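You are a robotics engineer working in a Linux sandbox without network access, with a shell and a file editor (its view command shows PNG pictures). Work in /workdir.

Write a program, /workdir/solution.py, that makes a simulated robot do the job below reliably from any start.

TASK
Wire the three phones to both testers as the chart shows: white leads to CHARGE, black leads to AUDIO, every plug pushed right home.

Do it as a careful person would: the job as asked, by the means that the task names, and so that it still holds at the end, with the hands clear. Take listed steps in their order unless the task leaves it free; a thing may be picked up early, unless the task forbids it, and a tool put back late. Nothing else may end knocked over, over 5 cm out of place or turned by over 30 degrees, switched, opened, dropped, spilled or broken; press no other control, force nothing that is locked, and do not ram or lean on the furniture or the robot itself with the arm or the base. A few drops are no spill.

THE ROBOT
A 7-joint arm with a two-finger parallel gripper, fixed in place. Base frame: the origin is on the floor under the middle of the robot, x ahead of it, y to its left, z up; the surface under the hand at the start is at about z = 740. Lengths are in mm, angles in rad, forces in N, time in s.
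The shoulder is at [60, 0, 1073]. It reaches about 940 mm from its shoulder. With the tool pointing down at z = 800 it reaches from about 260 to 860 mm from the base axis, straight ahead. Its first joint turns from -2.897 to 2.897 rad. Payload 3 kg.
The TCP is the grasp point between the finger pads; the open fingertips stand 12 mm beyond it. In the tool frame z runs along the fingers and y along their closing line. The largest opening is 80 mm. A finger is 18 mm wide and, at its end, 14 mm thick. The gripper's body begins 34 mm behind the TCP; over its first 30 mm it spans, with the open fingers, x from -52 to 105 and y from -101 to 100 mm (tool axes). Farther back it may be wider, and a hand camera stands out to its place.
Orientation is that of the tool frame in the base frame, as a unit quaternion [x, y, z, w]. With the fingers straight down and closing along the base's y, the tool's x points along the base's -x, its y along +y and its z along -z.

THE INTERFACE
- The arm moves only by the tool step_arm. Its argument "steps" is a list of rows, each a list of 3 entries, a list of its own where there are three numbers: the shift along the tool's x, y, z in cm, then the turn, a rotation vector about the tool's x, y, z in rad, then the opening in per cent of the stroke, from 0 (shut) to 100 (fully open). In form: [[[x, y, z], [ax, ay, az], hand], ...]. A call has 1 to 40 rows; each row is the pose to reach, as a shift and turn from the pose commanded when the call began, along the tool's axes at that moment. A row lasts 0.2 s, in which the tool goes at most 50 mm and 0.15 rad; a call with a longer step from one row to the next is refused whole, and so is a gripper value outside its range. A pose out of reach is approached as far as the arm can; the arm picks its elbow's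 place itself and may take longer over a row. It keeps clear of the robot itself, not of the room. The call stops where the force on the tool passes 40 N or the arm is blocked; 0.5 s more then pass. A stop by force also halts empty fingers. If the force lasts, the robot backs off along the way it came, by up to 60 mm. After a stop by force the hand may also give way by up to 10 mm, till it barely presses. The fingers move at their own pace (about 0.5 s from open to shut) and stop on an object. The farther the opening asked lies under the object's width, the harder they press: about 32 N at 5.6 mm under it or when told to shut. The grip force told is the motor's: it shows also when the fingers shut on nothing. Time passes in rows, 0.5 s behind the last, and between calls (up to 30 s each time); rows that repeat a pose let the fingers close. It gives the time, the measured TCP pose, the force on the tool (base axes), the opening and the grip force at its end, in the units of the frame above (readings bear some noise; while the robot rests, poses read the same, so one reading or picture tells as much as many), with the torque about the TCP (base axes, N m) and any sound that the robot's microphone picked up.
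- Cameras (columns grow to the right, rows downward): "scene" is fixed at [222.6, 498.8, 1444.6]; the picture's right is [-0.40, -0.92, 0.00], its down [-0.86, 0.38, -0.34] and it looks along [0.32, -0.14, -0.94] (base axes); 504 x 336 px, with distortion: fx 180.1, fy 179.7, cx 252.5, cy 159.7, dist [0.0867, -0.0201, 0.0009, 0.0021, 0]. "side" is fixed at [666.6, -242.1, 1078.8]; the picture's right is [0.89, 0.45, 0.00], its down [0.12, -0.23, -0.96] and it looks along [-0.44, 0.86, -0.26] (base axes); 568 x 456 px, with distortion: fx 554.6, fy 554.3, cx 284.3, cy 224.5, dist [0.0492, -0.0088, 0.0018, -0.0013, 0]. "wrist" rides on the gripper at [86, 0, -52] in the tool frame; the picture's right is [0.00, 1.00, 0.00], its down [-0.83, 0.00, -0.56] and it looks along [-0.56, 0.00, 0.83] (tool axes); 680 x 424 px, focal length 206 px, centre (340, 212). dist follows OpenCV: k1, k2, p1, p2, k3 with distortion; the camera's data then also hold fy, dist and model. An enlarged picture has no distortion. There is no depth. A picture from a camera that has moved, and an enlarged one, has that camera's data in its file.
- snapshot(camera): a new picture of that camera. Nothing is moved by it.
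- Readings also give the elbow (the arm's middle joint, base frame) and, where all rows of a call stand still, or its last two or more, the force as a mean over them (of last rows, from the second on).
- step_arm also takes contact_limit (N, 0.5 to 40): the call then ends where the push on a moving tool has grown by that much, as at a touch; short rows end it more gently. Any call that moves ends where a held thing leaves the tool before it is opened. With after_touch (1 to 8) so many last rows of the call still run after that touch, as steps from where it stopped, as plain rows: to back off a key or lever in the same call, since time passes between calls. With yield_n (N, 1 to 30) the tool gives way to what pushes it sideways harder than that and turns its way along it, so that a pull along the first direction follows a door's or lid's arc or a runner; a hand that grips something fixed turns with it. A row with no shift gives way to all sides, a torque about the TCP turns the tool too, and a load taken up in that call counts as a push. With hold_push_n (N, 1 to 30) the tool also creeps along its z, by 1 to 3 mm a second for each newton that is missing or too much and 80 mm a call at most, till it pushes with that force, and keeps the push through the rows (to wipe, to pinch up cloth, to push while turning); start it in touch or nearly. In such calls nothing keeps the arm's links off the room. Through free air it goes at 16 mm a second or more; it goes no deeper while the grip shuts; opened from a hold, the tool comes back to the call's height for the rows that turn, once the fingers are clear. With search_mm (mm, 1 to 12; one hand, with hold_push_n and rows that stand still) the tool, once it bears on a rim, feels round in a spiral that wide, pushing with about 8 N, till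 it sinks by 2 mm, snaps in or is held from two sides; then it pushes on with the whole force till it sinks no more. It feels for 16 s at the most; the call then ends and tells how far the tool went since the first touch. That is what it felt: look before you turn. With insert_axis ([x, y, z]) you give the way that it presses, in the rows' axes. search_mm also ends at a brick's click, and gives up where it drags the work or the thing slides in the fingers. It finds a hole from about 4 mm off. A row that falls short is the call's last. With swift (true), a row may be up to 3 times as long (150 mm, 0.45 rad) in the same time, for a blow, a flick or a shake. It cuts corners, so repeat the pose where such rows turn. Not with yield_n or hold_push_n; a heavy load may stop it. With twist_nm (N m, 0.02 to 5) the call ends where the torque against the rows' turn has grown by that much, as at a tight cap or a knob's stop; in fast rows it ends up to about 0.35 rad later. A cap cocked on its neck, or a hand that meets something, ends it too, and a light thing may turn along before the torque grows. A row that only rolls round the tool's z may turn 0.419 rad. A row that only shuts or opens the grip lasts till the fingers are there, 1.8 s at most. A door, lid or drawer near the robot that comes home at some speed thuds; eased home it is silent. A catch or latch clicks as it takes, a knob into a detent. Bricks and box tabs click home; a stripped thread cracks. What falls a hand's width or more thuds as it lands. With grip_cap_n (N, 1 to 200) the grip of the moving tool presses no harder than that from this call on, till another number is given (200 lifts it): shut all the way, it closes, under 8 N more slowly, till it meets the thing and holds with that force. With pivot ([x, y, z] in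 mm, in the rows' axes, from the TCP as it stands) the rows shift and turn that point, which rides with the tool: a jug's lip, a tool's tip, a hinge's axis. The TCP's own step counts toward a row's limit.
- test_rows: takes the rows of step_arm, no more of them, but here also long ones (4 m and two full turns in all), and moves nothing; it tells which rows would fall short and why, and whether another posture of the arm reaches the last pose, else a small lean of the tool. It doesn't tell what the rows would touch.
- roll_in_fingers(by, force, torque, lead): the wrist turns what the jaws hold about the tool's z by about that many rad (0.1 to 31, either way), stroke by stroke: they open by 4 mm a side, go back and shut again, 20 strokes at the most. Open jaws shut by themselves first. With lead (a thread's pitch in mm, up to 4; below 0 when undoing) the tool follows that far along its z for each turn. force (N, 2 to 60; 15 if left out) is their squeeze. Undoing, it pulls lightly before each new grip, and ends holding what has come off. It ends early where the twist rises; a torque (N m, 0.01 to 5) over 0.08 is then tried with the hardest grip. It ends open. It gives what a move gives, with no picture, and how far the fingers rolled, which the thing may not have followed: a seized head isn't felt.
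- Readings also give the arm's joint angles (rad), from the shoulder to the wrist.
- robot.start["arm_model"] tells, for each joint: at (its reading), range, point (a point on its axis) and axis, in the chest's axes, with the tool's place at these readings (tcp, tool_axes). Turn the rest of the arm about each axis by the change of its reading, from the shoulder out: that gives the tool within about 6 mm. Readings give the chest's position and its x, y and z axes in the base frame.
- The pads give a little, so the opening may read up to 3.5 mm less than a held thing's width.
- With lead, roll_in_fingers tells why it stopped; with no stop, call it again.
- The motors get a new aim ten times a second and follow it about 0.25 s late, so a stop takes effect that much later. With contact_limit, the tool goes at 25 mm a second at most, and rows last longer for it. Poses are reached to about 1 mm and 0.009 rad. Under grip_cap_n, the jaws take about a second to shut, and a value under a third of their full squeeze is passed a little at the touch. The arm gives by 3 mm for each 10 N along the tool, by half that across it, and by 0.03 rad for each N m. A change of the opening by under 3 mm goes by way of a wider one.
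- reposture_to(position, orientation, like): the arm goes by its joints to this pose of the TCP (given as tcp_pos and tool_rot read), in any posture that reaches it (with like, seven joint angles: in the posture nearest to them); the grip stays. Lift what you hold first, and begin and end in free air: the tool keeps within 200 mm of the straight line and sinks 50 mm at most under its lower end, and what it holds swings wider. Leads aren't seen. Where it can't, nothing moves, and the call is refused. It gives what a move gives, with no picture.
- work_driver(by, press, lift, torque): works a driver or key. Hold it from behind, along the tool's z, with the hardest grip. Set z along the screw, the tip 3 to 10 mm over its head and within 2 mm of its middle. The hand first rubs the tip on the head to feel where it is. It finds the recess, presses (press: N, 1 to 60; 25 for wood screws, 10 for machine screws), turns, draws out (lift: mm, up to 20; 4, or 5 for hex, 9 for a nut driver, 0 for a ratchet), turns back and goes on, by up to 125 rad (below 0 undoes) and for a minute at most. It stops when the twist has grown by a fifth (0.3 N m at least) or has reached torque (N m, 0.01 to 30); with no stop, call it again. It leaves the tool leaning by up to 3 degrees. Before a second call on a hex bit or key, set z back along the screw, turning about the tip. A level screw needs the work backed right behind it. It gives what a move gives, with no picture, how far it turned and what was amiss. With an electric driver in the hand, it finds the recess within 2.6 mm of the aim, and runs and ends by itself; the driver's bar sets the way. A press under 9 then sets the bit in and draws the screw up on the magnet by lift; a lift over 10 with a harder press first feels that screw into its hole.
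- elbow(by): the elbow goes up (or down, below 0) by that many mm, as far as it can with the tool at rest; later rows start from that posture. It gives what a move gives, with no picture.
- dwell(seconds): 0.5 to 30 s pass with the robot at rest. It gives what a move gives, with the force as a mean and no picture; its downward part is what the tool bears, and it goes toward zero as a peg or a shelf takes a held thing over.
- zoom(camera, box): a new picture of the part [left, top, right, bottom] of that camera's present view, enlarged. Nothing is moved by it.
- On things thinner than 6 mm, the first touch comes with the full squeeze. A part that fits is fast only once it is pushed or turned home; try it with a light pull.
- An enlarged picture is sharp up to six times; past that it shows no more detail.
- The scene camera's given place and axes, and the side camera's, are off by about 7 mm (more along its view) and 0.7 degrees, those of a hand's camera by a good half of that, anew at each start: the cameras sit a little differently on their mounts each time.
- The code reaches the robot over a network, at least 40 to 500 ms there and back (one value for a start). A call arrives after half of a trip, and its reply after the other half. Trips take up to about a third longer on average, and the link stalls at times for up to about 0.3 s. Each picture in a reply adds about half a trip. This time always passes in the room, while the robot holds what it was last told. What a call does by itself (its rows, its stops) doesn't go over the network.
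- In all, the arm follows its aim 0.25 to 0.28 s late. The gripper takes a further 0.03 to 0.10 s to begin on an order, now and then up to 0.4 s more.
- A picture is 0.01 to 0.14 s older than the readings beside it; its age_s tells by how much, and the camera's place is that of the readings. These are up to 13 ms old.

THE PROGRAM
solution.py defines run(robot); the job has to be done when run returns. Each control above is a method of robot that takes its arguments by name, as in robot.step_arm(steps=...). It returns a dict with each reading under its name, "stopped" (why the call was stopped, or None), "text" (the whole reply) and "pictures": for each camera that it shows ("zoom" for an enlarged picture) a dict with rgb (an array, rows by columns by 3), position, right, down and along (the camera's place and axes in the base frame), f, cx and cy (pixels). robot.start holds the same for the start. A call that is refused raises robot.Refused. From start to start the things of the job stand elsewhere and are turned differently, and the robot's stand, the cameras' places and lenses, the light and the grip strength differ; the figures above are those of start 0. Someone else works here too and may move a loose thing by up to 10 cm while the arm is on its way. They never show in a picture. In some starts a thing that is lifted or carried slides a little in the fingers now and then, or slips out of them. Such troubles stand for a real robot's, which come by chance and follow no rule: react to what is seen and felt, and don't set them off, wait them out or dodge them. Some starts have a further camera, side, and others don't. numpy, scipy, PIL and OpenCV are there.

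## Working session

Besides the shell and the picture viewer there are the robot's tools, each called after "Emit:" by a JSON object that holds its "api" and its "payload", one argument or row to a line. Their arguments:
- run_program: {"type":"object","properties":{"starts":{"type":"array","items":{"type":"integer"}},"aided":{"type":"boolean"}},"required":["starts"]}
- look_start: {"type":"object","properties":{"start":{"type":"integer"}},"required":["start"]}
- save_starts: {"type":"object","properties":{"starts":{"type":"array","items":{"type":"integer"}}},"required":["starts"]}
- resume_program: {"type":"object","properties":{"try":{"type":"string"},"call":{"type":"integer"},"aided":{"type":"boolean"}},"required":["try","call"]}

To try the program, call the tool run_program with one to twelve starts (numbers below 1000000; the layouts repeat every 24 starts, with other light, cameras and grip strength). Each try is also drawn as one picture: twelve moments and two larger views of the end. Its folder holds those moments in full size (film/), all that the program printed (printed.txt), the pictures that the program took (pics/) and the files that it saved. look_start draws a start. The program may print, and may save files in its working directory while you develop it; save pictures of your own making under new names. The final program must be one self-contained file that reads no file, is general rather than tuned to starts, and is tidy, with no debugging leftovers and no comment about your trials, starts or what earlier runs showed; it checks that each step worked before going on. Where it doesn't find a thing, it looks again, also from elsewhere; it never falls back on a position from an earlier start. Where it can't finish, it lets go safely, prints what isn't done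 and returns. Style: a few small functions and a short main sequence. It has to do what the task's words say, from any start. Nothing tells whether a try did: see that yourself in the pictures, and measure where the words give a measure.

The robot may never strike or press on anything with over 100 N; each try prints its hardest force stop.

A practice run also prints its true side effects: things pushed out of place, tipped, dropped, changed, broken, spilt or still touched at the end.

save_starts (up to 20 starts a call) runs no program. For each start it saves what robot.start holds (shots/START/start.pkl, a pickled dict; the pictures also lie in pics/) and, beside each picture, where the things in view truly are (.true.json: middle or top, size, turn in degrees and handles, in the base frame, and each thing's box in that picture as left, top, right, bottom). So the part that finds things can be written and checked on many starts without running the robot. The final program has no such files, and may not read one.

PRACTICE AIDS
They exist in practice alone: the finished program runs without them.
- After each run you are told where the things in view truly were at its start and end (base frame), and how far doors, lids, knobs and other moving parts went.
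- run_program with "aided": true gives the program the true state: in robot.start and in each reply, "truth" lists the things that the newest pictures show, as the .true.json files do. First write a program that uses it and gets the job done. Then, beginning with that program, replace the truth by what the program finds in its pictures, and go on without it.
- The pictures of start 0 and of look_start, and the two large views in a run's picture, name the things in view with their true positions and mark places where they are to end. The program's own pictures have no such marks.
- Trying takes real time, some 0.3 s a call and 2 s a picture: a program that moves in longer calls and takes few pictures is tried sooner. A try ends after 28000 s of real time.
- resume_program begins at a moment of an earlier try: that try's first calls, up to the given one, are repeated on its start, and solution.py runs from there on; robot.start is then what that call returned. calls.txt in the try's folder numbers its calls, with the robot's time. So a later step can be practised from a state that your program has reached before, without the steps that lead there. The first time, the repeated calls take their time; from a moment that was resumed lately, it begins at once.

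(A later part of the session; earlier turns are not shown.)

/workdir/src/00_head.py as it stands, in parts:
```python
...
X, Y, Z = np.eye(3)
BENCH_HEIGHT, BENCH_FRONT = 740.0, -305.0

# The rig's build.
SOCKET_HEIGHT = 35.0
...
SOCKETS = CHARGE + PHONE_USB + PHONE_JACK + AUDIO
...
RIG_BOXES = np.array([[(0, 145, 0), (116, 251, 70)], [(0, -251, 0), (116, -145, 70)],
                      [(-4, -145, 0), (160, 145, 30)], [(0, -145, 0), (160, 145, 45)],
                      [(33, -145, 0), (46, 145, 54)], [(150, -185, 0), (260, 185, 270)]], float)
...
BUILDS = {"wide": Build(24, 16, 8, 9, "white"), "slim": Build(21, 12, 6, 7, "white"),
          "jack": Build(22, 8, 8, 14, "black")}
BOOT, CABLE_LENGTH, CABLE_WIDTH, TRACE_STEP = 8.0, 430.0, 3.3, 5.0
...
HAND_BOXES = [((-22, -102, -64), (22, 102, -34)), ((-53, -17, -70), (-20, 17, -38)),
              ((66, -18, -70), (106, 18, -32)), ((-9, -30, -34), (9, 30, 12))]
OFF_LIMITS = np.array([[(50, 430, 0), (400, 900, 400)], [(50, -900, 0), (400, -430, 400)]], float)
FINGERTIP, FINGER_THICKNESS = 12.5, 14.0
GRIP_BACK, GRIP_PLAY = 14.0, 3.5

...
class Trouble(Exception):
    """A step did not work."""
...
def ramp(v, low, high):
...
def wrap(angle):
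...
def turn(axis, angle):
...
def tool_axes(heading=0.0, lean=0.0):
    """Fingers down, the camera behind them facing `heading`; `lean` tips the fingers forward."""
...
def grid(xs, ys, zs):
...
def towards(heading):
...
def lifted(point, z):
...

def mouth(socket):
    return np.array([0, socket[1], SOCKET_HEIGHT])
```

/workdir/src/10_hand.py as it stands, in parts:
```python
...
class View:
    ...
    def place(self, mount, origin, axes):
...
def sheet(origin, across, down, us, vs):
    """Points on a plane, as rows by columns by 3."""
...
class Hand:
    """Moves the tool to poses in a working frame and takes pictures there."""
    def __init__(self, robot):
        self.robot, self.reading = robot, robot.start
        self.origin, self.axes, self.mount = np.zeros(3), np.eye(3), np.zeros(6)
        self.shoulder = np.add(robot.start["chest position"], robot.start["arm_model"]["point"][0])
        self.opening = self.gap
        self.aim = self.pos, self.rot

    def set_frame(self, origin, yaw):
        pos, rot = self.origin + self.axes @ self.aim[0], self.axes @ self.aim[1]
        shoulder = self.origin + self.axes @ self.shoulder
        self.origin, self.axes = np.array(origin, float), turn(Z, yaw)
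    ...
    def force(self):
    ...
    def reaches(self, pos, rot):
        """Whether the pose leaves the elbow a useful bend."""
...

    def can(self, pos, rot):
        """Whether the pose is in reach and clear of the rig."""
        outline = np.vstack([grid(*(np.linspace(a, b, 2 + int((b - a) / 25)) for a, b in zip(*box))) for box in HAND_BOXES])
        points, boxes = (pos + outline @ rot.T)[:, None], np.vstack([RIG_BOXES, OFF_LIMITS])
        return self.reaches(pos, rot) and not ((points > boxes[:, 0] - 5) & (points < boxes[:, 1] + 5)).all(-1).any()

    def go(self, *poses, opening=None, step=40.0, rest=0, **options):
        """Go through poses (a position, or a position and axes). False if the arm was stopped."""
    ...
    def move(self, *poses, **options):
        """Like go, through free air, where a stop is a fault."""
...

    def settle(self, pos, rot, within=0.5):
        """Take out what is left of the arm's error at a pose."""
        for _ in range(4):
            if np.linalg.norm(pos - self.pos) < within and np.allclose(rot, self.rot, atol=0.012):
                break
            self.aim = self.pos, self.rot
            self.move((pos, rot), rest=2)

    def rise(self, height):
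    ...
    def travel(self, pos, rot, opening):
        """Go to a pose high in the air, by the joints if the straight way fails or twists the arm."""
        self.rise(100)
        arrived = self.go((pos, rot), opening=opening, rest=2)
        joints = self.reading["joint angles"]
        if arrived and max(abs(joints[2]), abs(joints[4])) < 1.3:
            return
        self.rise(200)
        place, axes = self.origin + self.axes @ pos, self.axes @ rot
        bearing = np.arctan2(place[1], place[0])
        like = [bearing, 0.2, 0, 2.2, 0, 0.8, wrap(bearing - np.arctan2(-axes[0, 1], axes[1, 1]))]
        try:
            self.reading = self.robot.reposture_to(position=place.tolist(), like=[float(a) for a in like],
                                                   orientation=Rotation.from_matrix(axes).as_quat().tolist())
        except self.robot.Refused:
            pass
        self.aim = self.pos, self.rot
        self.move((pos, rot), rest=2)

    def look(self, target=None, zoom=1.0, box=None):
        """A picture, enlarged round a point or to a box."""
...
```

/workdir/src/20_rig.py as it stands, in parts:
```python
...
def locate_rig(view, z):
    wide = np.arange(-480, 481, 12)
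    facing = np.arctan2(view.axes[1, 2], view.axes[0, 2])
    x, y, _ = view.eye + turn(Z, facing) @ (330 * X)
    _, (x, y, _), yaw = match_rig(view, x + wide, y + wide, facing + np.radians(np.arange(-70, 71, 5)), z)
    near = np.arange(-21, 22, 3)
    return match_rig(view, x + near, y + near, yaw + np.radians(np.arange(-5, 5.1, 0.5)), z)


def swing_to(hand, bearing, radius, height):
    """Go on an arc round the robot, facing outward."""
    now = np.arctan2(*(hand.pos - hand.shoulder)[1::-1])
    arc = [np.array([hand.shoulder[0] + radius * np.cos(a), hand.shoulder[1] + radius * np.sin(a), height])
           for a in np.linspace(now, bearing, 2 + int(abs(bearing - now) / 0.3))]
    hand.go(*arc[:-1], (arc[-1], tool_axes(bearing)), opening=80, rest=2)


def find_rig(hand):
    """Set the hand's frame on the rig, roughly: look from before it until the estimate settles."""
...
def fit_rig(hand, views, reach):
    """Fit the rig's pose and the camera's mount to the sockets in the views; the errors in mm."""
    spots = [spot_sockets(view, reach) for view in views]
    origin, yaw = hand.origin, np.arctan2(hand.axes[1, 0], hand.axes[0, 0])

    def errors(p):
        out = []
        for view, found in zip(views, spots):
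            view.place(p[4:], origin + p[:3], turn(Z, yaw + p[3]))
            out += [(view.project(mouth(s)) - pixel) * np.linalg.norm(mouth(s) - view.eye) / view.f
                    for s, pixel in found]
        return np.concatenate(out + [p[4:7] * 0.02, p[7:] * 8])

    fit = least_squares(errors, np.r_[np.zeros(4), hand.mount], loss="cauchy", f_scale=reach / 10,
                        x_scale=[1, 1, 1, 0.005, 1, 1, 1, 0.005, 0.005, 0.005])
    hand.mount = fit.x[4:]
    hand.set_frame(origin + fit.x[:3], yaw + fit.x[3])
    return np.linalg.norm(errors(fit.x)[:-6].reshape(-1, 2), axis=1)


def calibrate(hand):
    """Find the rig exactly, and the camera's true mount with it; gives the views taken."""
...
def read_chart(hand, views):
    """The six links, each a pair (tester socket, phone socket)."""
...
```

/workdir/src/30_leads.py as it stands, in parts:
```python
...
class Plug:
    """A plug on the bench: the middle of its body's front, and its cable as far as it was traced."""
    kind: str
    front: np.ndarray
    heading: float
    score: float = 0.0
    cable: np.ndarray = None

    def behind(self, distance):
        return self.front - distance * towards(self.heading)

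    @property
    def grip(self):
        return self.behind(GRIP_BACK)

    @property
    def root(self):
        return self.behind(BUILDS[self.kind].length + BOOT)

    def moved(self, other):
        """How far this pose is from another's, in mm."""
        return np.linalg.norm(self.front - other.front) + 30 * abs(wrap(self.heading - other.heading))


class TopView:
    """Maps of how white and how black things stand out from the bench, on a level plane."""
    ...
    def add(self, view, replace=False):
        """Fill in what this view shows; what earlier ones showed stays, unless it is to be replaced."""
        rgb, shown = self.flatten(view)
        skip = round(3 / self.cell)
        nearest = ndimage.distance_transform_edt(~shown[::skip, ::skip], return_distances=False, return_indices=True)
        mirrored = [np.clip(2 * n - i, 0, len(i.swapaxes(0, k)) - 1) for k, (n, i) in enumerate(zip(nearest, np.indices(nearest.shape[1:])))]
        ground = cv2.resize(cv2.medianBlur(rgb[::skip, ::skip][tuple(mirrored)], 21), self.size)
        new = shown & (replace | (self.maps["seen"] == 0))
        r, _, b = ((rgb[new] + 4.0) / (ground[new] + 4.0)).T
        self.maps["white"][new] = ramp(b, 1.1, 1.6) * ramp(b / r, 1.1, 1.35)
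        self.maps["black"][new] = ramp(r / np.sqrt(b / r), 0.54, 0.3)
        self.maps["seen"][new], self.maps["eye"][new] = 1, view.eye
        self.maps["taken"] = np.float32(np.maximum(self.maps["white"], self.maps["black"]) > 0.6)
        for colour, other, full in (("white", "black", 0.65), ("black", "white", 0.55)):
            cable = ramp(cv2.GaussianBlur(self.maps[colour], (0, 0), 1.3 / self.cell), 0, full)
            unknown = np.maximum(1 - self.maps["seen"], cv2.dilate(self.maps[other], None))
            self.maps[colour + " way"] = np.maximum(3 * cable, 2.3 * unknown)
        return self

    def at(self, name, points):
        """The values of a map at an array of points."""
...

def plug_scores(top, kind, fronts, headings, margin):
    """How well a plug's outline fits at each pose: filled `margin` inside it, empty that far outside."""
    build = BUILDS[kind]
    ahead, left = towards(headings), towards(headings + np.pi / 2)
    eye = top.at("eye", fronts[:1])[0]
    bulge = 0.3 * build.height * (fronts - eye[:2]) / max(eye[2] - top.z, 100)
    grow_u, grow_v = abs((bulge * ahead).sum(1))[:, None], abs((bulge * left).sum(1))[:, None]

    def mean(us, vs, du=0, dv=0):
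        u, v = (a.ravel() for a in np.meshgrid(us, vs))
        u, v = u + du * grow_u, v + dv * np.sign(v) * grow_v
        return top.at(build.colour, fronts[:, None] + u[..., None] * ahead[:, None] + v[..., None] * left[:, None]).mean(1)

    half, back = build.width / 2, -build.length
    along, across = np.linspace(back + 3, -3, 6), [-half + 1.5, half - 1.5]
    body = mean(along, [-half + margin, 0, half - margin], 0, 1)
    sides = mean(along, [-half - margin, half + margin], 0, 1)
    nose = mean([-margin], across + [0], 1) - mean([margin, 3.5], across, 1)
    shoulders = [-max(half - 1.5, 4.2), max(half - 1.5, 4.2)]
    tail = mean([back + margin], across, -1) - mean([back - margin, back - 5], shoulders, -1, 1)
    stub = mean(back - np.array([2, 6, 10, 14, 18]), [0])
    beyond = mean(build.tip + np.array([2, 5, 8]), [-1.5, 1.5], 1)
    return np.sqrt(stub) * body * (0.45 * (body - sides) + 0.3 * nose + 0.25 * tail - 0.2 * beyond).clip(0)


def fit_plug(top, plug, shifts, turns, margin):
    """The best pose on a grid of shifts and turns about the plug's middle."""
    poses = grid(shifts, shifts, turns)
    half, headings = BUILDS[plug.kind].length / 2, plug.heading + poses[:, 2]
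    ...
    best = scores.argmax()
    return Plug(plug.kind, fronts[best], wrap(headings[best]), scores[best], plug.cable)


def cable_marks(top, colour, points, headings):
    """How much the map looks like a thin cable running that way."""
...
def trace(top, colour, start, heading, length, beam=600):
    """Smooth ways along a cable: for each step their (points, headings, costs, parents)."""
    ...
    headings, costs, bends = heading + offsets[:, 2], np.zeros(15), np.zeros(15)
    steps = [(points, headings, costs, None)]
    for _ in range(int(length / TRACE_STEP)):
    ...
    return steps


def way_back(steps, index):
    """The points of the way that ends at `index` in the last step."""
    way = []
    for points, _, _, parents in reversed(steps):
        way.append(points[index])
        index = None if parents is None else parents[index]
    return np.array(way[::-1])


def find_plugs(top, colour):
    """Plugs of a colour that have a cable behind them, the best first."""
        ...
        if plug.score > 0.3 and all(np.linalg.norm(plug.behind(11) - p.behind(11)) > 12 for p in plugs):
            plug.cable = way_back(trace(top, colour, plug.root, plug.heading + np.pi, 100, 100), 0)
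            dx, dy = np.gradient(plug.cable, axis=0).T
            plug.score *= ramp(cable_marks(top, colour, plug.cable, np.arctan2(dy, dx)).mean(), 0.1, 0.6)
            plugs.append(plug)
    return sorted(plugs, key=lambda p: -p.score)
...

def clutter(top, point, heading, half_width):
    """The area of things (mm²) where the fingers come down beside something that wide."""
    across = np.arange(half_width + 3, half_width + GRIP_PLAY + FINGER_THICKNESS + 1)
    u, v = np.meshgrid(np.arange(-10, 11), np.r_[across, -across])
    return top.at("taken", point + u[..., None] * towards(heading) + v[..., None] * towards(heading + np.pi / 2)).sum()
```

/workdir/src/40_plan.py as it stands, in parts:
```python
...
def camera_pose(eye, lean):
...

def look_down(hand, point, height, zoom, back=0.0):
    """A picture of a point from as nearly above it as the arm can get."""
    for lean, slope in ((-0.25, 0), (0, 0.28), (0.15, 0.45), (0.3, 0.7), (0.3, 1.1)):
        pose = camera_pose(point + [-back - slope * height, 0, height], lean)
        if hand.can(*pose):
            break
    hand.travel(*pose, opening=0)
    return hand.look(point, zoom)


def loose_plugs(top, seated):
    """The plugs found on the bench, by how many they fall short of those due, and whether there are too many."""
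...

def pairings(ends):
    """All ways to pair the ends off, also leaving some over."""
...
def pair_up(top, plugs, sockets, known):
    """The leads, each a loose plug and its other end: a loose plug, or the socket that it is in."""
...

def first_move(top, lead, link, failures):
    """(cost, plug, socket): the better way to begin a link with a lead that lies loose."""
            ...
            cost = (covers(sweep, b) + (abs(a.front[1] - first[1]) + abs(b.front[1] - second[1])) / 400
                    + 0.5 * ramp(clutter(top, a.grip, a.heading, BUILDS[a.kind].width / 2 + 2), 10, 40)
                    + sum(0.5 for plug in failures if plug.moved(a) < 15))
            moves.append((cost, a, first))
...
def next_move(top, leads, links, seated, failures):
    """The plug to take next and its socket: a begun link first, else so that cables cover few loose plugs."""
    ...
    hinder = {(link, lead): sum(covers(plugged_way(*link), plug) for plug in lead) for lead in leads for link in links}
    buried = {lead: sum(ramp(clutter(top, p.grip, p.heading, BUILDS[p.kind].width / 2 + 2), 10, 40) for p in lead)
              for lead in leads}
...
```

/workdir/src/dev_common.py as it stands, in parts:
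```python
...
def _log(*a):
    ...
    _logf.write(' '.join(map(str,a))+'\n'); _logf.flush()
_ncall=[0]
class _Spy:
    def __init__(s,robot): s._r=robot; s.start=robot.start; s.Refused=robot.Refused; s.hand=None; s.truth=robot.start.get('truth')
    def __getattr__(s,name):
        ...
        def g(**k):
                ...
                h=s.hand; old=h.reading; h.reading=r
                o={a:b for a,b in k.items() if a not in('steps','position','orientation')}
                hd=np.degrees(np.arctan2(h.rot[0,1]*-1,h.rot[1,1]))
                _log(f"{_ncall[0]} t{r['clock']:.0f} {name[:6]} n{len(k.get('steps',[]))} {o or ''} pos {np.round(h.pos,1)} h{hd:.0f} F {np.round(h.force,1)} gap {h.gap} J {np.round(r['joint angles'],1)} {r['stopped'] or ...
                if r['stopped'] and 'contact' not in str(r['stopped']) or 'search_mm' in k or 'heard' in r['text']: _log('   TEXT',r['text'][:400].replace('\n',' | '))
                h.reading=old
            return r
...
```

```bash
cd /workdir && cp -r src src_v1 && python - <<'E'
import re
def sub(path, old, new):
    s=open(path).read(); assert s.count(old)==1,(path,old,s.count(old)); open(path,'w').write(s.replace(old,new))

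sub('src/00_head.py','GRIP_BACK, GRIP_PLAY = 14.0, 3.5','GRIP_BACK, GRIP_PLAY, HOVER, CARRY_HEIGHT = 14.0, 3.5, 12.5, 80.0')
sub('src/00_head.py','''def mouth(socket):
    return np.array([0, socket[1], SOCKET_HEIGHT])
''','''def bearing_of(v):
    return np.arctan2(v[1], v[0])


def mouth(socket):
    return np.array([0, socket[1], SOCKET_HEIGHT])
''')
sub('src/10_hand.py','''        self.aim = self.pos, self.rot

    def set_frame''','''        self.aim = self.pos, self.rot
        self.outline = np.vstack([grid(*(np.linspace(a, b, 2 + int((b - a) / 20)) for a, b in zip(*box)))
                                  for box in HAND_BOXES])

    def set_frame''')
sub('src/10_hand.py','''    def can(self, pos, rot):
        """Whether the pose is in reach and clear of the rig."""
        outline = np.vstack([grid(*(np.linspace(a, b, 2 + int((b - a) / 25)) for a, b in zip(*box))) for box in HAND_BOXES])
        points, boxes = (pos + outline @ rot.T)[:, None], np.vstack([RIG_BOXES, OFF_LIMITS])
        return''','''    def can(self, pos, rot, seated=()):
        """Whether the pose is in reach, and clear of the rig and of the plugs in the seated sockets."""
        plugs = [[(-30, y - 6, 0), (0, y + 6, SOCKET_HEIGHT + 2)] for _, y in seated]
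        points, boxes = (pos + self.outline @ rot.T)[:, None], np.array([*RIG_BOXES, *OFF_LIMITS, *plugs])
        return''')
sub('src/10_hand.py','''    def settle(self, pos, rot, within=0.5):
        """Take out what is left of the arm's error at a pose."""
        for _ in range(4):
            if np.linalg.norm(pos - self.pos) < within and np.allclose(rot, self.rot, atol=0.012):
                break
            self.aim = self.pos, self.rot
            self.move((pos, rot), rest=2)
''','''    def settle(self, within=0.7):
        """Take out most of what is left of the arm's error."""
        pos, rot = self.aim
        for share in (0.85, 0.6, 0.5):
            if np.linalg.norm(pos - self.pos) < within and np.allclose(rot, self.rot, atol=0.012):
                break
            self.aim = pos + share * (self.pos - pos), self.rot
            self.move((pos, rot), rest=2)
''')
sub('src/10_hand.py','''        joints = self.reading["joint angles"]
''','''        if opening == 0 and self.gap > 1.2:
            self.go(opening=60, rest=5)
        joints = self.reading["joint angles"]
''')
sub('src/10_hand.py','bearing = np.arctan2(place[1], place[0])','bearing = bearing_of(place)')
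s=open('src/20_rig.py').read()
s=s.replace('np.arctan2(*(hand.pos - hand.shoulder)[1::-1])','bearing_of(hand.pos - hand.shoulder)').replace('np.arctan2(view.axes[1, 2], view.axes[0, 2])','bearing_of(view.axes[:, 2])').replace('np.arctan2(hand.axes[1, 0], hand.axes[0, 0])','bearing_of(hand.axes[:, 0])')
open('src/20_rig.py','w').write(s)

sub('src/30_leads.py','''    """A plug on the bench: the middle of its body's front, and its cable as far as it was traced."""
    kind: str
    front: np.ndarray
    heading: float
    score: float = 0.0
    cable: np.ndarray = None
''','''    """A loose plug: the middle of its body's front, where it points, and how well it was seen."""
    kind: str
    front: np.ndarray
    heading: float
    score: float = 0.0
''')
sub('src/30_leads.py','wrap(headings[best]), scores[best], plug.cable)','wrap(headings[best]), scores[best])')
sub('src/30_leads.py','''            plug.cable = way_back(trace(top, colour, plug.root, plug.heading + np.pi, 100, 100), 0)
            dx, dy = np.gradient(plug.cable, axis=0).T
            plug.score *= ramp(cable_marks(top, colour, plug.cable, np.arctan2(dy, dx)).mean(), 0.1, 0.6)
''','''            plug.score *= ramp(cable_marks(top, colour, *cable_of(top, plug, 100)).mean(), 0.1, 0.6)
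''')
sub('src/30_leads.py','''def way_back(steps, index):
    """The points of the way that ends at `index` in the last step."""
    way = []
    for points, _, _, parents in reversed(steps):
        way.append(points[index])
        index = None if parents is None else parents[index]
    return np.array(way[::-1])
''','''def cable_of(top, plug, length):
    """Points along the first stretch of a plug's cable, and its headings there toward the plug."""
    way, index = [], 0
    for points, _, _, parents in trace(top, BUILDS[plug.kind].colour, plug.root, plug.heading + np.pi, length, 100)[::-1]:
        way.insert(0, points[index])
        index = parents[index]
    return np.array(way), bearing_of(-np.gradient(way, axis=0).T)
''')
sub('src/30_leads.py','steps = [(points, headings, costs, None)]','steps = [(points, headings, costs, np.zeros(15, int))]')
sub('src/30_leads.py','''        self.maps["seen"][new], self.maps["eye"][new] = 1, view.eye
        self.maps["taken"]''','''        self.maps["seen"][new], self.maps["eye"][new] = 1, view.eye
        return self.derive()

    def derive(self):
        """From the colour maps: where the bench is taken, and where a cable of each colour may run."""
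        self.maps["taken"]''')
sub('src/30_leads.py','''def plug_scores(''','''def stereo(views, middle, z):
    """From two views side by side: a map of what lies at height z, and of what hangs in the "air" over it."""
    tops = [TopView(middle - 120, middle + 120, 0.5, z).add(view) for view in views]
    left, right = (top.maps for top in tops)
    disc = cv2.getStructuringElement(cv2.MORPH_ELLIPSE, (5, 5))
    filled = [np.max([m["white"], m["black"], 1 - m["seen"]], axis=0) for m in (left, right)]
    lying = np.minimum(*(cv2.dilate(f, disc) for f in filled))
    hanging = [m["taken"] * (cv2.dilate(lying * m["seen"], disc) < 0.5) for m in (left, right)]
    near = tops[0]

    def layer(view, image, height):
        scale = (view.eye[2] - z) / (view.eye[2] - height)
        warp = np.c_[scale * np.eye(2), (1 - scale) * (view.eye[:2] - near.low) / near.cell]
        return cv2.warpAffine(image, warp, near.size, flags=cv2.WARP_INVERSE_MAP)

    near.maps = {name: np.minimum(np.minimum(*filled), np.maximum(left[name], right[name])) for name in ("white", "black")}
    near.maps["seen"] = np.maximum(left["seen"], right["seen"])
    near.maps["eye"] = np.full_like(left["eye"], (views[0].eye + views[1].eye) / 2)
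    near.maps["air"] = np.max([np.minimum(*map(layer, views, hanging, [height] * 2))
                               for height in np.arange(z + 8, 55, 2)], axis=0)
    near.derive().maps["taken"] = np.float32(lying * np.maximum(left["taken"], right["taken"]) > 0.6)
    return near


def plug_scores(''')
sub('src/30_leads.py','''def clutter(top, point, heading, half_width):
    """The area of things (mm²) where the fingers come down beside something that wide."""
    across = np.arange(half_width + 3, half_width + GRIP_PLAY + FINGER_THICKNESS + 1)
    u, v = np.meshgrid(np.arange(-10, 11), np.r_[across, -across])
    return top.at("taken", point + u[..., None] * towards(heading) + v[..., None] * towards(heading + np.pi / 2)).sum()
''','''def patch(points, heading, us, vs):
    """For each point a grid round it, `us` along the heading and `vs` across."""
    u, v = (a.reshape(-1, 1) for a in np.meshgrid(us, vs))
    return np.asarray(points)[..., None, :] + u * towards(heading) + v * towards(heading + np.pi / 2)


def clutter(top, point, heading, width):
    """The area of things (mm²) where the fingers come down beside something that wide."""
    across = width / 2 + np.arange(2.5, GRIP_PLAY + FINGER_THICKNESS + 1)
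    return top.at("taken", patch(point, heading, np.arange(-10, 11), np.r_[across, -across])).sum()
''')
s=open('src/40_plan.py').read()
s=s.replace('BUILDS[a.kind].width / 2 + 2)','BUILDS[a.kind].width + 4)').replace('BUILDS[p.kind].width / 2 + 2)','BUILDS[p.kind].width + 4)')
open('src/40_plan.py','w').write(s)
sub('src/40_plan.py','''def look_down(hand, point, height, zoom, back=0.0):
    """A picture of a point from as nearly above it as the arm can get."""
    for lean, slope in ((-0.25, 0), (0, 0.28), (0.15, 0.45), (0.3, 0.7), (0.3, 1.1)):
        pose = camera_pose(point + [-back - slope * height, 0, height], lean)
        if hand.can(*pose):
            break
    hand.travel(*pose, opening=0)
    return hand.look(point, zoom)
''','''def look_down(hand, point, height, zoom, sides=(0,)):
    """Pictures of a point from as nearly above it as the arm can get, `sides` to its left."""
    for lean, slope in ((-0.25, 0), (0, 0.28), (0.15, 0.45), (0.3, 0.7), (0.3, 1.1)):
        poses = [camera_pose(point + [-slope * height, side, height], lean) for side in sides]
        if all(hand.can(*pose) for pose in poses):
            break
    views = []
    for pose in poses:
        hand.travel(*pose, opening=0)
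        views.append(hand.look(point, zoom))
    return views
''')
E
cat > /tmp/plan_top.py <<'E'
def loose_plugs(top, seated, doubts):
    """The likeliest plugs for the empty sockets, the colours that fall short, and whether there are more."""
    found = [next((checked for seen, checked in doubts if seen.kind == plug.kind and seen.moved(plug) < 8), plug)
             for colour in ("white", "black") for plug in find_plugs(top, colour)]
    plugs, short, more = [], set(), False
    for kind, build in BUILDS.items():
        due = sum(s[0] == kind and s not in seated for s in SOCKETS)
        likely = sorted((p for p in found if p.kind == kind and p.score > 0.45), key=lambda p: -p.score)
        plugs += likely[:due]
        short |= {build.colour} if len(likely) < due else set()
        more |= any(p.score > 0.7 for p in likely[due:])
    return plugs, short, more


def survey(hand, seated, doubts, y):
    """A map of the bench seen from above `y`, and beside the testers too if plugs are missing."""
    top = TopView((-400, -430), (150, 430), 1.0)
    hand.travel(*camera_pose((-200, y, 305), -0.27), opening=0)
    for box in ((60, 140, 350, 321), (330, 140, 620, 321), (215, 0, 465, 156), (0, 0, 250, 156), (430, 0, 680, 156)):
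        top.add(hand.look(box=box))
    plugs, short, more = loose_plugs(top, seated, doubts)
    for side in (1, -1) if "white" in short else (-1, 1):
        if short:
            hand.travel(*camera_pose((-200, side * 270, 280), 0.2), opening=0)
            top.add(hand.look(np.array([10, side * 290, 0]), 3), replace=True)
            plugs, short, more = loose_plugs(top, seated, doubts)
    return top, plugs, more


E
python - <<'E'
s=open('/workdir/src/40_plan.py').read()
a=s.index('def loose_plugs'); b=s.index('def pairings')
open('/workdir/src/40_plan.py','w').write(s[:a]+open('/tmp/plan_top.py').read()+s[b:])
E
cat > src/50_work.py <<'E'
# ---------------------------------------------------------------- handling

# A way to take hold: the hand's pose, the width between the fingers, the way in from the side,
# the range of the opening once they are shut, and whether a plug held so can go into its socket.
Hold = namedtuple("Hold", "pos rot width entry gaps square")


def grip_pose(point, heading, lean=0.0, level=0.0):
    """The pose that has the fingers' ends at a level, on either side of a point."""
    rot = tool_axes(heading, lean)
    return lifted(point, level + 3.5 + 7 * lean) - (FINGERTIP - 3.5) * rot[:, 2], rot


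def socket_lean(hand, socket):
    """The least lean with which the hand reaches a socket."""
    return next((lean for lean in (0, 0.1, 0.2) if hand.reaches(*grip_pose((-GRIP_BACK, socket[1]), 0, lean, 32))), 0.3)


def look_closer(hand, top, plug):
    """The plug's exact pose and kind, and a map round it at the height where it lies."""
    views = look_down(hand, lifted(plug.behind(45), top.z), 200, 2.2, (50, -50))
    eye, colour, fits = top.at("eye", plug.front[None])[0], BUILDS[plug.kind].colour, []
    for z in np.arange(3.5, 45, 6):
        front = eye[:2] + (plug.front - eye[:2]) * (eye[2] - z) / (eye[2] - top.z)
        near = stereo(views, front - 45 * towards(plug.heading), z)
        for kind in (k for k, build in BUILDS.items() if build.colour == colour):
            fit = fit_plug(near, Plug(kind, front, plug.heading), np.arange(-6, 6.1, 1), np.arange(-0.2, 0.21, 0.04), 1.4)
            fits.append((fit_plug(near, fit, np.arange(-1.5, 1.6, 0.25), np.arange(-0.06, 0.07, 0.015), 0.7), near))
        best, near = max(fits, key=lambda f: f[0].score)
        if best.score > 0.6:
            break
    return best, near


def ways_in(near, point, heading, width):
    """[(cost, offset)] of places near a hold where the fingers come down clear of hanging cables."""
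    offsets = grid(np.arange(-60, 61, 6), np.arange(-60, 61, 6), [0])
    reach = width / 2 + GRIP_PLAY + FINGER_THICKNESS + 2
    under = patch(point + offsets[:, :2], heading, np.arange(-12, 13, 2), np.linspace(-reach, reach, 30))
    costs = (1.5 * near.at("air", under).sum(1)).clip(0, 25) + 0.15 * np.linalg.norm(offsets, axis=1)
    return [(costs[k], offsets[k]) for k in costs.argsort()]


def best_hold(hand, near, plug, socket, seated, misses):
    """The best way to take hold: squarely of the plug, else askew, else of the cable behind it."""
    build, level = BUILDS[plug.kind], near.z - 3.5
    spots = [(0, plug.grip, plug.heading, build.width), (6, plug.behind(4), plug.heading, build.width)]
    cable, headings = cable_of(near, plug, 110)
    seen = np.minimum.accumulate(ndimage.maximum_filter1d(near.at(build.colour, cable), 3)) > 0.3
    spots += [(6 + k, cable[k], headings[k], CABLE_WIDTH) for k in range(1, seen.sum() - 1, 2)]
    options = []
    for (cost, point, along, thickness), skew in itertools.product(spots, (0, 0.2, -0.2, 0.4, -0.4, 0.6, -0.6)):
        for square in (True, False) if cost == skew == level == 0 and abs(along) < 1.8 else (False,):
            heading = along + skew if square else wrap(2 * (along + skew)) / 2
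            width = thickness / np.cos(skew) + 18 * np.tan(abs(skew))
            leans = [lean for lean in (0, 0.1, 0.2, 0.3) if lean >= square * socket_lean(hand, socket)]
            poses = (grip_pose(point, heading, lean, level) for lean in leans)
            pos, rot = next((pose for pose in poses if hand.can(*pose, seated)), (None, None))
            if pos is None or point[0] < BENCH_FRONT:
                continue
            effort, entry = next(way for way in ways_in(near, point, heading, width)
                                 if hand.can(pos + way[1] + HOVER * Z, rot, seated))
            missed = sum(np.linalg.norm(pos - miss.pos) < 8 and np.allclose(rot, miss.rot, atol=0.3)
                         and miss.square == square for miss in misses)
            effort += cost + 12 * (not square) + 10 * abs(skew) + 12 * missed + min(0.6 * clutter(near, point, heading, width), 25)
            gaps = thickness - 2.7, thickness + 0.3 if square else width + 1.5 if thickness > CABLE_WIDTH else 4.6
            options.append((effort, Hold(pos, rot, width, entry, gaps, square)))
    if not options:
        raise Trouble("the plug cannot be reached")
    return min(options, key=lambda option: option[0])[1]


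def lower(hand, pos):
    """Come down gently to just past a point; how far above it something was met."""
    hand.go(*(pos + h * Z for h in (8, 5, 3.5, 2, 0.5, -1, -2) if pos[2] + h < hand.aim[0][2]), step=4.5, contact_limit=3)
    return hand.pos[2] - pos[2]


def pinch(hand, hold):
    """Take the hold; True if the fingers got right down beside the thing."""
    over = hold.pos + HOVER * Z
    hand.move((lifted(over + hold.entry, 85), hold.rot), over + hold.entry, opening=hold.width + 2 * GRIP_PLAY, rest=2)
    if hold.entry.any():
        hand.move(over, step=8, rest=2)
    hand.settle(1.0)
    above = lower(hand, hold.pos)
    if above > 5.5:
        raise Trouble("the fingers came down on something")
    hand.go(hand.aim[0] + 0.3 * Z * hand.force[2].clip(1, 6), opening=0, rest=4)
    if not hold.gaps[0] < hand.gap < hold.gaps[1]:
        raise Trouble(f"the fingers shut to {hand.gap} mm")
    return above < 2.5


def let_go(hand):
    """Open a little, draw the fingers straight up, and open them well."""
    if hand.opening == 0:
        hand.go(opening=hand.gap + 4.3, rest=2)
    hand.go(hand.aim[0] + 16 * Z, step=8)
    hand.go(lifted(hand.aim[0], max(hand.aim[0][2], 100)), opening=35, step=20)


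def set_aside(hand, top, plug, seated, height):
    """Bring the held lead, at that height, to where its plug can be gripped squarely, and put it down."""
    (pos, rot), width, pivot = hand.aim, BUILDS[plug.kind].width, plug.behind(190)
    floor = FINGERTIP + 1 + 7 * np.hypot(*rot[:2, 2])
    places = []
    for grip in grid(np.arange(-255, -59, 15), plug.grip[1] + np.arange(-150, 151, 15), [0])[:, :2]:
        shift, ahead = np.linalg.norm(grip - plug.grip), bearing_of(grip - pivot)
        spin = turn(Z, np.clip(wrap(ahead - plug.heading), *np.array([-1.7, 1.7]) - bearing_of(-rot[:, 0])))
        end = lifted(grip + (spin @ (pos - lifted(plug.grip, 0)))[:2], floor)
        if shift > 25 and abs(grip[1]) < 320 and end[0] > BENCH_FRONT and hand.can(end, spin @ rot, seated):
            square = abs(ahead) < 1.6 and all(hand.can(*grip_pose(grip + [12, 0], ahead + off, 0.1), seated) for off in (-0.15, 0.15))
            crowd = clutter(top, grip, ahead, width + 10) + clutter(top, grip, ahead, width - 20)
            crossed = top.at("taken", np.linspace(pos[:2], end[:2], int(shift))[10:]).sum()
            places.append((shift + abs(np.linalg.norm(grip - pivot) - 176) + 40 * abs(ahead) + 300 * (not square)
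                           + min(crowd, 150) + 5 * min(crossed, 20), end, spin @ rot))
    if not places:
        raise Trouble("there is no room for the plug")
    _, end, end_rot = min(places, key=lambda place: place[0])
    back = pos + 0.6 * min(end[0] - pos[0], 0) * X
    hand.move(lifted(pos, height), lifted(back, height), (lifted(end, height), end_rot), end + 7 * Z, step=12)
    lower(hand, end + 2 * Z)


def push(hand, distance):
    """Push toward the rig until something stops the hand firmly, and ease off."""
    hand.go(hand.aim[0] + distance * X, step=1.5, contact_limit=max(16 + min(hand.force[0], 0), 3))
    hand.go(hand.aim[0] + 0.2 * min(hand.force[0] + 3, 0) * X)


def insert(hand, socket, front):
    """Push the held plug in; `front` is its body's front in the tool frame. True if it went in."""
    def standing_out():
        return -(hand.pos + hand.rot @ front)[0]

    tip = BUILDS[socket[0]].tip
    hand.go(hand.aim[0] + (standing_out() + 3) * X, step=2, contact_limit=5)
    if standing_out() > tip - 1.5:
        hand.go(hand.aim[0] - 1 * X)
        hand.go(rest=3, hold_push_n=10, search_mm=4, insert_axis=(X @ hand.aim[1]).tolist())
        hand.aim = hand.pos, hand.aim[1]
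    if standing_out() < tip - 1.5:
        push(hand, standing_out() + 7)
    return standing_out() < 3


def plug_in(hand, top, plug, hold, socket, seated):
    """Carry the held plug to its socket and push it home; if it will not go in, put it down."""
    build, gap = BUILDS[plug.kind], hand.gap
    front = (lifted(plug.front, build.height / 2) - hand.pos) @ hand.rot * [1, 0, 1]
    rot = turn(Z, -plug.heading) @ hold.rot
    ready = mouth(socket) - (build.tip + 4) * X - rot @ front
    start = hand.aim[0] + HOVER * Z
    hand.move(start, start + hold.entry, lifted(start + hold.entry, CARRY_HEIGHT), step=12)
    hand.move((lifted(ready - 50 * X, CARRY_HEIGHT), rot), ready + [-10, 0, 18], ready - 10 * X, step=20, rest=2)
    hand.move(ready, rest=2)
    hand.settle()
    if abs(hand.gap - gap) > 1.5:
        raise Trouble("the plug slipped out")
    if not insert(hand, socket, front):
        hand.move(ready - 15 * X, step=4)
        set_aside(hand, top, Plug(plug.kind, (ready + rot @ front)[:2] - [15, 0], 0.0), seated, CARRY_HEIGHT)
        raise Trouble("the plug did not go in")


def seat_gap(hand, socket):
    """How far the plug in a socket stands out from home, or None if there is no plug."""
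    build = BUILDS[socket[0]]
    view, = look_down(hand, mouth(socket) - 30 * X, 170, 4)
    top = TopView((-100, socket[1] - 50), (0, socket[1] + 50), 0.25, SOCKET_HEIGHT).add(view)
    xs, half = np.arange(-55, -12, 0.25), build.width / 2 + 1
    strip = top.at(build.colour, sheet(socket[1] * Y, X, Y, xs, np.arange(-half, half + 0.1, 0.25))[..., :2])
    widths = 0.25 * strip.sum(0)
    rear = -build.length - 0.3 * build.height * (-build.length - view.eye[0]) / (view.eye[2] - SOCKET_HEIGHT)
    gaps = np.arange(-2, build.tip + 1, 0.1)
    models = [np.interp(xs + gap - rear, [-BOOT - 0.3, -BOOT + 0.3, -0.4, 0.4], [CABLE_WIDTH, 4.4, 5.6, build.width])
              for gap in gaps]
    fits = [np.corrcoef(model, widths + 1e-6 * xs)[0, 1] for model in models]
    if max(fits) < 0.8 or widths[-20:].mean() < 0.5 * build.width:
        return None
    return gaps[np.argmax(fits)]


def push_again(hand, socket, gap):
    """Grip a plug that stands out of its socket by its boot, and push it home."""
    lean = socket_lean(hand, socket)
    pos, rot = grip_pose((-gap - BUILDS[socket[0]].length - 11 - 8 * lean, socket[1]), 0, lean, SOCKET_HEIGHT - 4)
    hand.move((pos + 60 * Z, rot), pos + HOVER * Z, opening=14, rest=2)
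    hand.settle()
    if lower(hand, pos + 2 * Z) < 1.5:
        hand.go(opening=0, rest=4)
        push(hand, gap + 9)
    let_go(hand)


def is_home(hand, socket):
    """Look whether the socket has a plug, and push that home if it stands out."""
    gap = seat_gap(hand, socket)
    for allowed in (0.8, 1.2, 1.2):
        if gap is not None and gap > allowed:
            push_again(hand, socket, gap)
            gap = seat_gap(hand, socket)
    return gap is not None


E
cat > src/60_main.py <<'E'
# ---------------------------------------------------------------- the job

class Job:
    """What is known so far: the filled sockets, which ends belong together, and what did not work."""

    def __init__(self, hand, links):
        self.hand, self.links = hand, links
        self.seated, self.tried = set(), set()
        self.leads, self.doubts, self.misses, self.idle = [], [], [], 0

    def check_sockets(self):
        self.seated = {socket for socket in SOCKETS if socket in self.tried and is_home(self.hand, socket)}

    def choose(self):
        """Look over the bench: its map, the plug to take next and the socket for it."""
        self.idle += 1
        top, plugs, more = survey(self.hand, self.seated, self.doubts, (90, 0, -90)[self.idle % 3])
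        if more or self.idle % 4 == 3:
            self.check_sockets()
            self.doubts = []
            plugs = loose_plugs(top, self.seated, self.doubts)[0]
        begun = [s for link in self.links for s in link if self.seated.intersection(link) == {s}]
        self.leads = pair_up(top, plugs, begun, self.leads)
        return top, *next_move(top, self.leads, self.links, self.seated, self.misses)

    def step(self):
        """Put one plug in, or move one to where it can be gripped."""
        hand = self.hand
        top, seen, socket = self.choose()
        plug, near = look_closer(hand, top, seen)
        if plug.kind != seen.kind or plug.score < 0.25:
            self.doubts.append((seen, plug))
            raise Trouble("the plug is not where it was")
        self.idle = 0
        hold = best_hold(hand, near, plug, socket, self.seated, self.misses)
        self.misses.append(hold)
        if pinch(hand, hold) and hold.square:
            self.tried.add(socket)
            plug_in(hand, top, plug, hold, socket, self.seated)
            self.leads = [tuple(socket if end is seen else end for end in lead) for lead in self.leads]
            let_go(hand)
            self.seated |= {socket} if is_home(hand, socket) else set()
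        else:
            set_aside(hand, top, plug, self.seated, hand.aim[0][2] + 6)
            let_go(hand)

    def wire(self):
        for _ in range(MAX_STEPS):
            try:
                self.step()
                if len(self.seated) == len(SOCKETS):
                    self.check_sockets()
                    if len(self.seated) == len(SOCKETS):
                        return
            except Trouble as trouble:
                print("Trying again:", trouble)
                let_go(self.hand)
        raise Trouble(f"these sockets are still empty: {[s for s in SOCKETS if s not in self.seated]}")


def run(robot):
    hand = Hand(robot)
    try:
        find_rig(hand)
        Job(hand, read_chart(hand, calibrate(hand))).wire()
        print("All twelve plugs are home.")
    except Trouble as trouble:
        print("Not done:", trouble)
    hand.rise(200)
E
python - <<'E'
def sub(path, old, new):
    s=open(path).read(); assert s.count(old)==1,(path,old,s.count(old)); open(path,'w').write(s.replace(old,new))
sub('/workdir/src/00_head.py','BENCH_HEIGHT, BENCH_FRONT = 740.0, -305.0','BENCH_HEIGHT, BENCH_FRONT = 740.0, -305.0\nMAX_STEPS = 60')
sub('/workdir/src/40_plan.py','sum(0.5 for plug in failures if plug.moved(a) < 15))','sum(0.3 for miss in misses if np.linalg.norm(miss.pos[:2] - a.grip) < 20))')
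s=open('/workdir/src/40_plan.py').read().replace('failures','misses'); open('/workdir/src/40_plan.py','w').write(s)
E
cat > src/dev_log.py <<'E'
MAX_STEPS=22
def _fmt(e): return f'{e.kind[0]}({e.front[0]:.0f},{e.front[1]:.0f},{np.degrees(e.heading):.0f}|{e.score*100:.0f})' if isinstance(e,Plug) else f'[{e[0][0]}{e[1]:.0f}]'
def _hook(name, after=None, before=None):
    f=globals()[name]
    def g(*a,**k):
        if before: before(*a,**k)
        t=_time.process_time()
        try: r=f(*a,**k)
        except Trouble as e: _log(f'!! {name}: {e}'); raise
        if after: after(r,_time.process_time()-t,*a,**k)
        return r
    globals()[name]=g
_H=[None]; _tag=['x']; _step=[0]
_look=Hand.look
def _look2(self,*a,**k):
    v=_look(self,*a,**k); _H[0]=self
    _pk.dump(dict(picture={k: x for k, x in v.picture.items() if k != 'rgb'}, eye=v.eye, axes=v.axes, pos=self.pos, rot=self.rot, truth=_truth(self), rgb=cv2.imencode('.jpg',v.rgb,[1,97,cv2.IMWRITE_JPEG_SAMPLING_FACTOR,cv2.IMWRITE_JPEG_SAMPLING_FACTOR_444])[1]), open(f'v{_step[0]:02d}_{_ncall[0]:04d}_{_tag[0]}.pkl','wb'))
    return v
Hand.look=_look2
def _truth(h):
    out=[]
    for t in h.robot.truth or []:
        if 'plug' in t['name']:
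            c=(np.array(t['centre'])-h.origin)@h.axes; out.append((t['name'].split()[0],c,wrap(np.radians(t['yaw']+90)-np.arctan2(h.axes[1,0],h.axes[0,0])),t['tilt']))
    return out
def _near_truth(h,p):
    T=_truth(h)
    if not T: return ''
    n,c,hd,tilt=min(T,key=lambda t:np.linalg.norm(t[1][:2]-p[:2])); f=c[:2]+{'wide':11.5,'slim':11,'black':8}[n]*towards(hd)
    return f' TRUE {n} front {np.round(f,1)} z{c[2]:.1f} h{np.degrees(hd):.0f} tilt{tilt}' if np.linalg.norm(c[:2]-p[:2])<25 else ''
def _settag(t):
    def f(*a,**k): _tag[0]=t
    return f
def _sv(hand,seated,doubts,y):
    _tag[0]='survey'; _step[0]+=1; _log(f'===== step {_step[0]} call {_ncall[0]} seated',' '.join(_fmt(s) for s in SOCKETS if s in seated),'y',y); _pk.dump((hand.origin,hand.axes,hand.mount,hand.shoulder,set(seated)),open(f'f{_step[0]:02d}.pkl','wb'))
_hook('survey',before=_sv,after=lambda r,t,*a,**k:_log(f'** survey {t:.1f}s',' '.join(map(_fmt,r[1])),'extra' if r[2] else ''))
_hook('pair_up',after=lambda r,t,*a:_log(f'** leads {t:.1f}s',' '.join(_fmt(a)+'~'+_fmt(b) for a,b in r)))
_hook('next_move',after=lambda r,t,*a:_log(f'** move',_fmt(r[0]),'->',_fmt(r[1])))
_hook('look_closer',before=_settag('hover'),after=lambda r,t,h,top,p:_log(f'** exact {t:.1f}s',_fmt(r[0]),np.round(r[0].front,1),'z',r[1].z,_near_truth(h,r[0].grip)))
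_hook('best_hold',after=lambda r,t,h,near,p,*a:_log(f'** hold {t:.1f}s','SQUARE' if r.square else 'aside',np.round(r.pos),f'h{np.degrees(bearing_of(-r.rot[:,0])):.0f} lean {np.hypot(*r.rot[:2,2]):.1f} w{r.width:.1f} entry',r.entry[:2],'clutter',round(float(clutter(near,r.pos[:2],bearing_of(-r.rot[:,0]),r.width)))))
_hook('set_aside',before=lambda *a:_log('** set_aside',_fmt(a[2])),after=lambda r,t,h,*a:_log(f'** put down {t:.1f}s',np.round(h.pos)))
_hook('plug_in')
_hook('push_again',before=lambda h,s,g:_log('** push again',_fmt(s),round(g,1)))
def _pinched(r,t,h,hold):
    _tag[0]='grip'; h.look(h.pos+h.rot@[0,0,9],6); _log('** gripped',r,'gap',h.gap,'above',round(h.pos[2]-hold.pos[2],1),_near_truth(h,h.pos))
_hook('pinch',after=_pinched)
def _pre(h,s,front):
    _tag[0]='held'; h.look(h.pos+h.rot@[0,0,9],6); _log('** ready:',_fmt(s),'front at',np.round(h.pos+h.rot@front-[0,s[1],35],1),_near_truth(h,h.pos))
_hook('insert',before=_pre,after=lambda r,t,h,s,front:_log('** pushed',r,np.round(h.pos+h.rot@front-[0,s[1],35],1)))
_hook('seat_gap',before=_settag('seat'),after=lambda r,t,h,s:_log('** seat',_fmt(s),r if r is None else round(r,2),_near_truth(h,mouth(s)-[10,0,0])))
_hook('calibrate',after=lambda r,t,h:_log('** frame',h.origin,h.mount[:3],np.degrees(h.mount[3:]),h.shoulder))
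_hook('read_chart',after=lambda r,t,*a:_log('** links',[(a[1],b[1]) for a,b in r]))
_print=print
def print(*a,**k):
    if not str(a[0]).startswith('Try'): _print(f'{_step[0]} steps:',*a,**k)
    _log('PRINT',*a)
E
python - <<'E'
s=open('/workdir/src/dev_common.py').read()
s=s.replace("""{r['stopped'] or ''} {r.get('sound') or ''}")""","""{_why(r['stopped'])} {r.get('sound') or ''}")""")
s=s.replace("""if r['stopped'] and 'contact' not in str(r['stopped']) or 'search_mm' in k or 'heard' in r['text']: _log('   TEXT',r['text'][:400].replace('\\n',' | '))""","""if 'search_mm' in k or 'heard' in r['text'] or 'sound' in r['text']: _log('   TEXT',' | '.join(l for l in r['text'].split('\\n') if not l.startswith(('clock','tcp','tool_','force','moment','finger','gripper','joint','elbow','chest'))))""")
s=s.replace("o={a:b for a,b in k.items() if a not in('steps','position','orientation')}","o=' '.join(f'{a[:7]}={np.round(b,1)}' for a,b in k.items() if a not in('steps','position','orientation'))")
s=s.replace("_ncall=[0]","_ncall=[0]\ndef _why(s): return '' if not s else 'touch' if 'changed by as much' in s else 'STOP '+s[:160]")
open('/workdir/src/dev_common.py','w').write(s)
E
./build.sh dev_common dev_log && echo ok
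```

```text
ok
```

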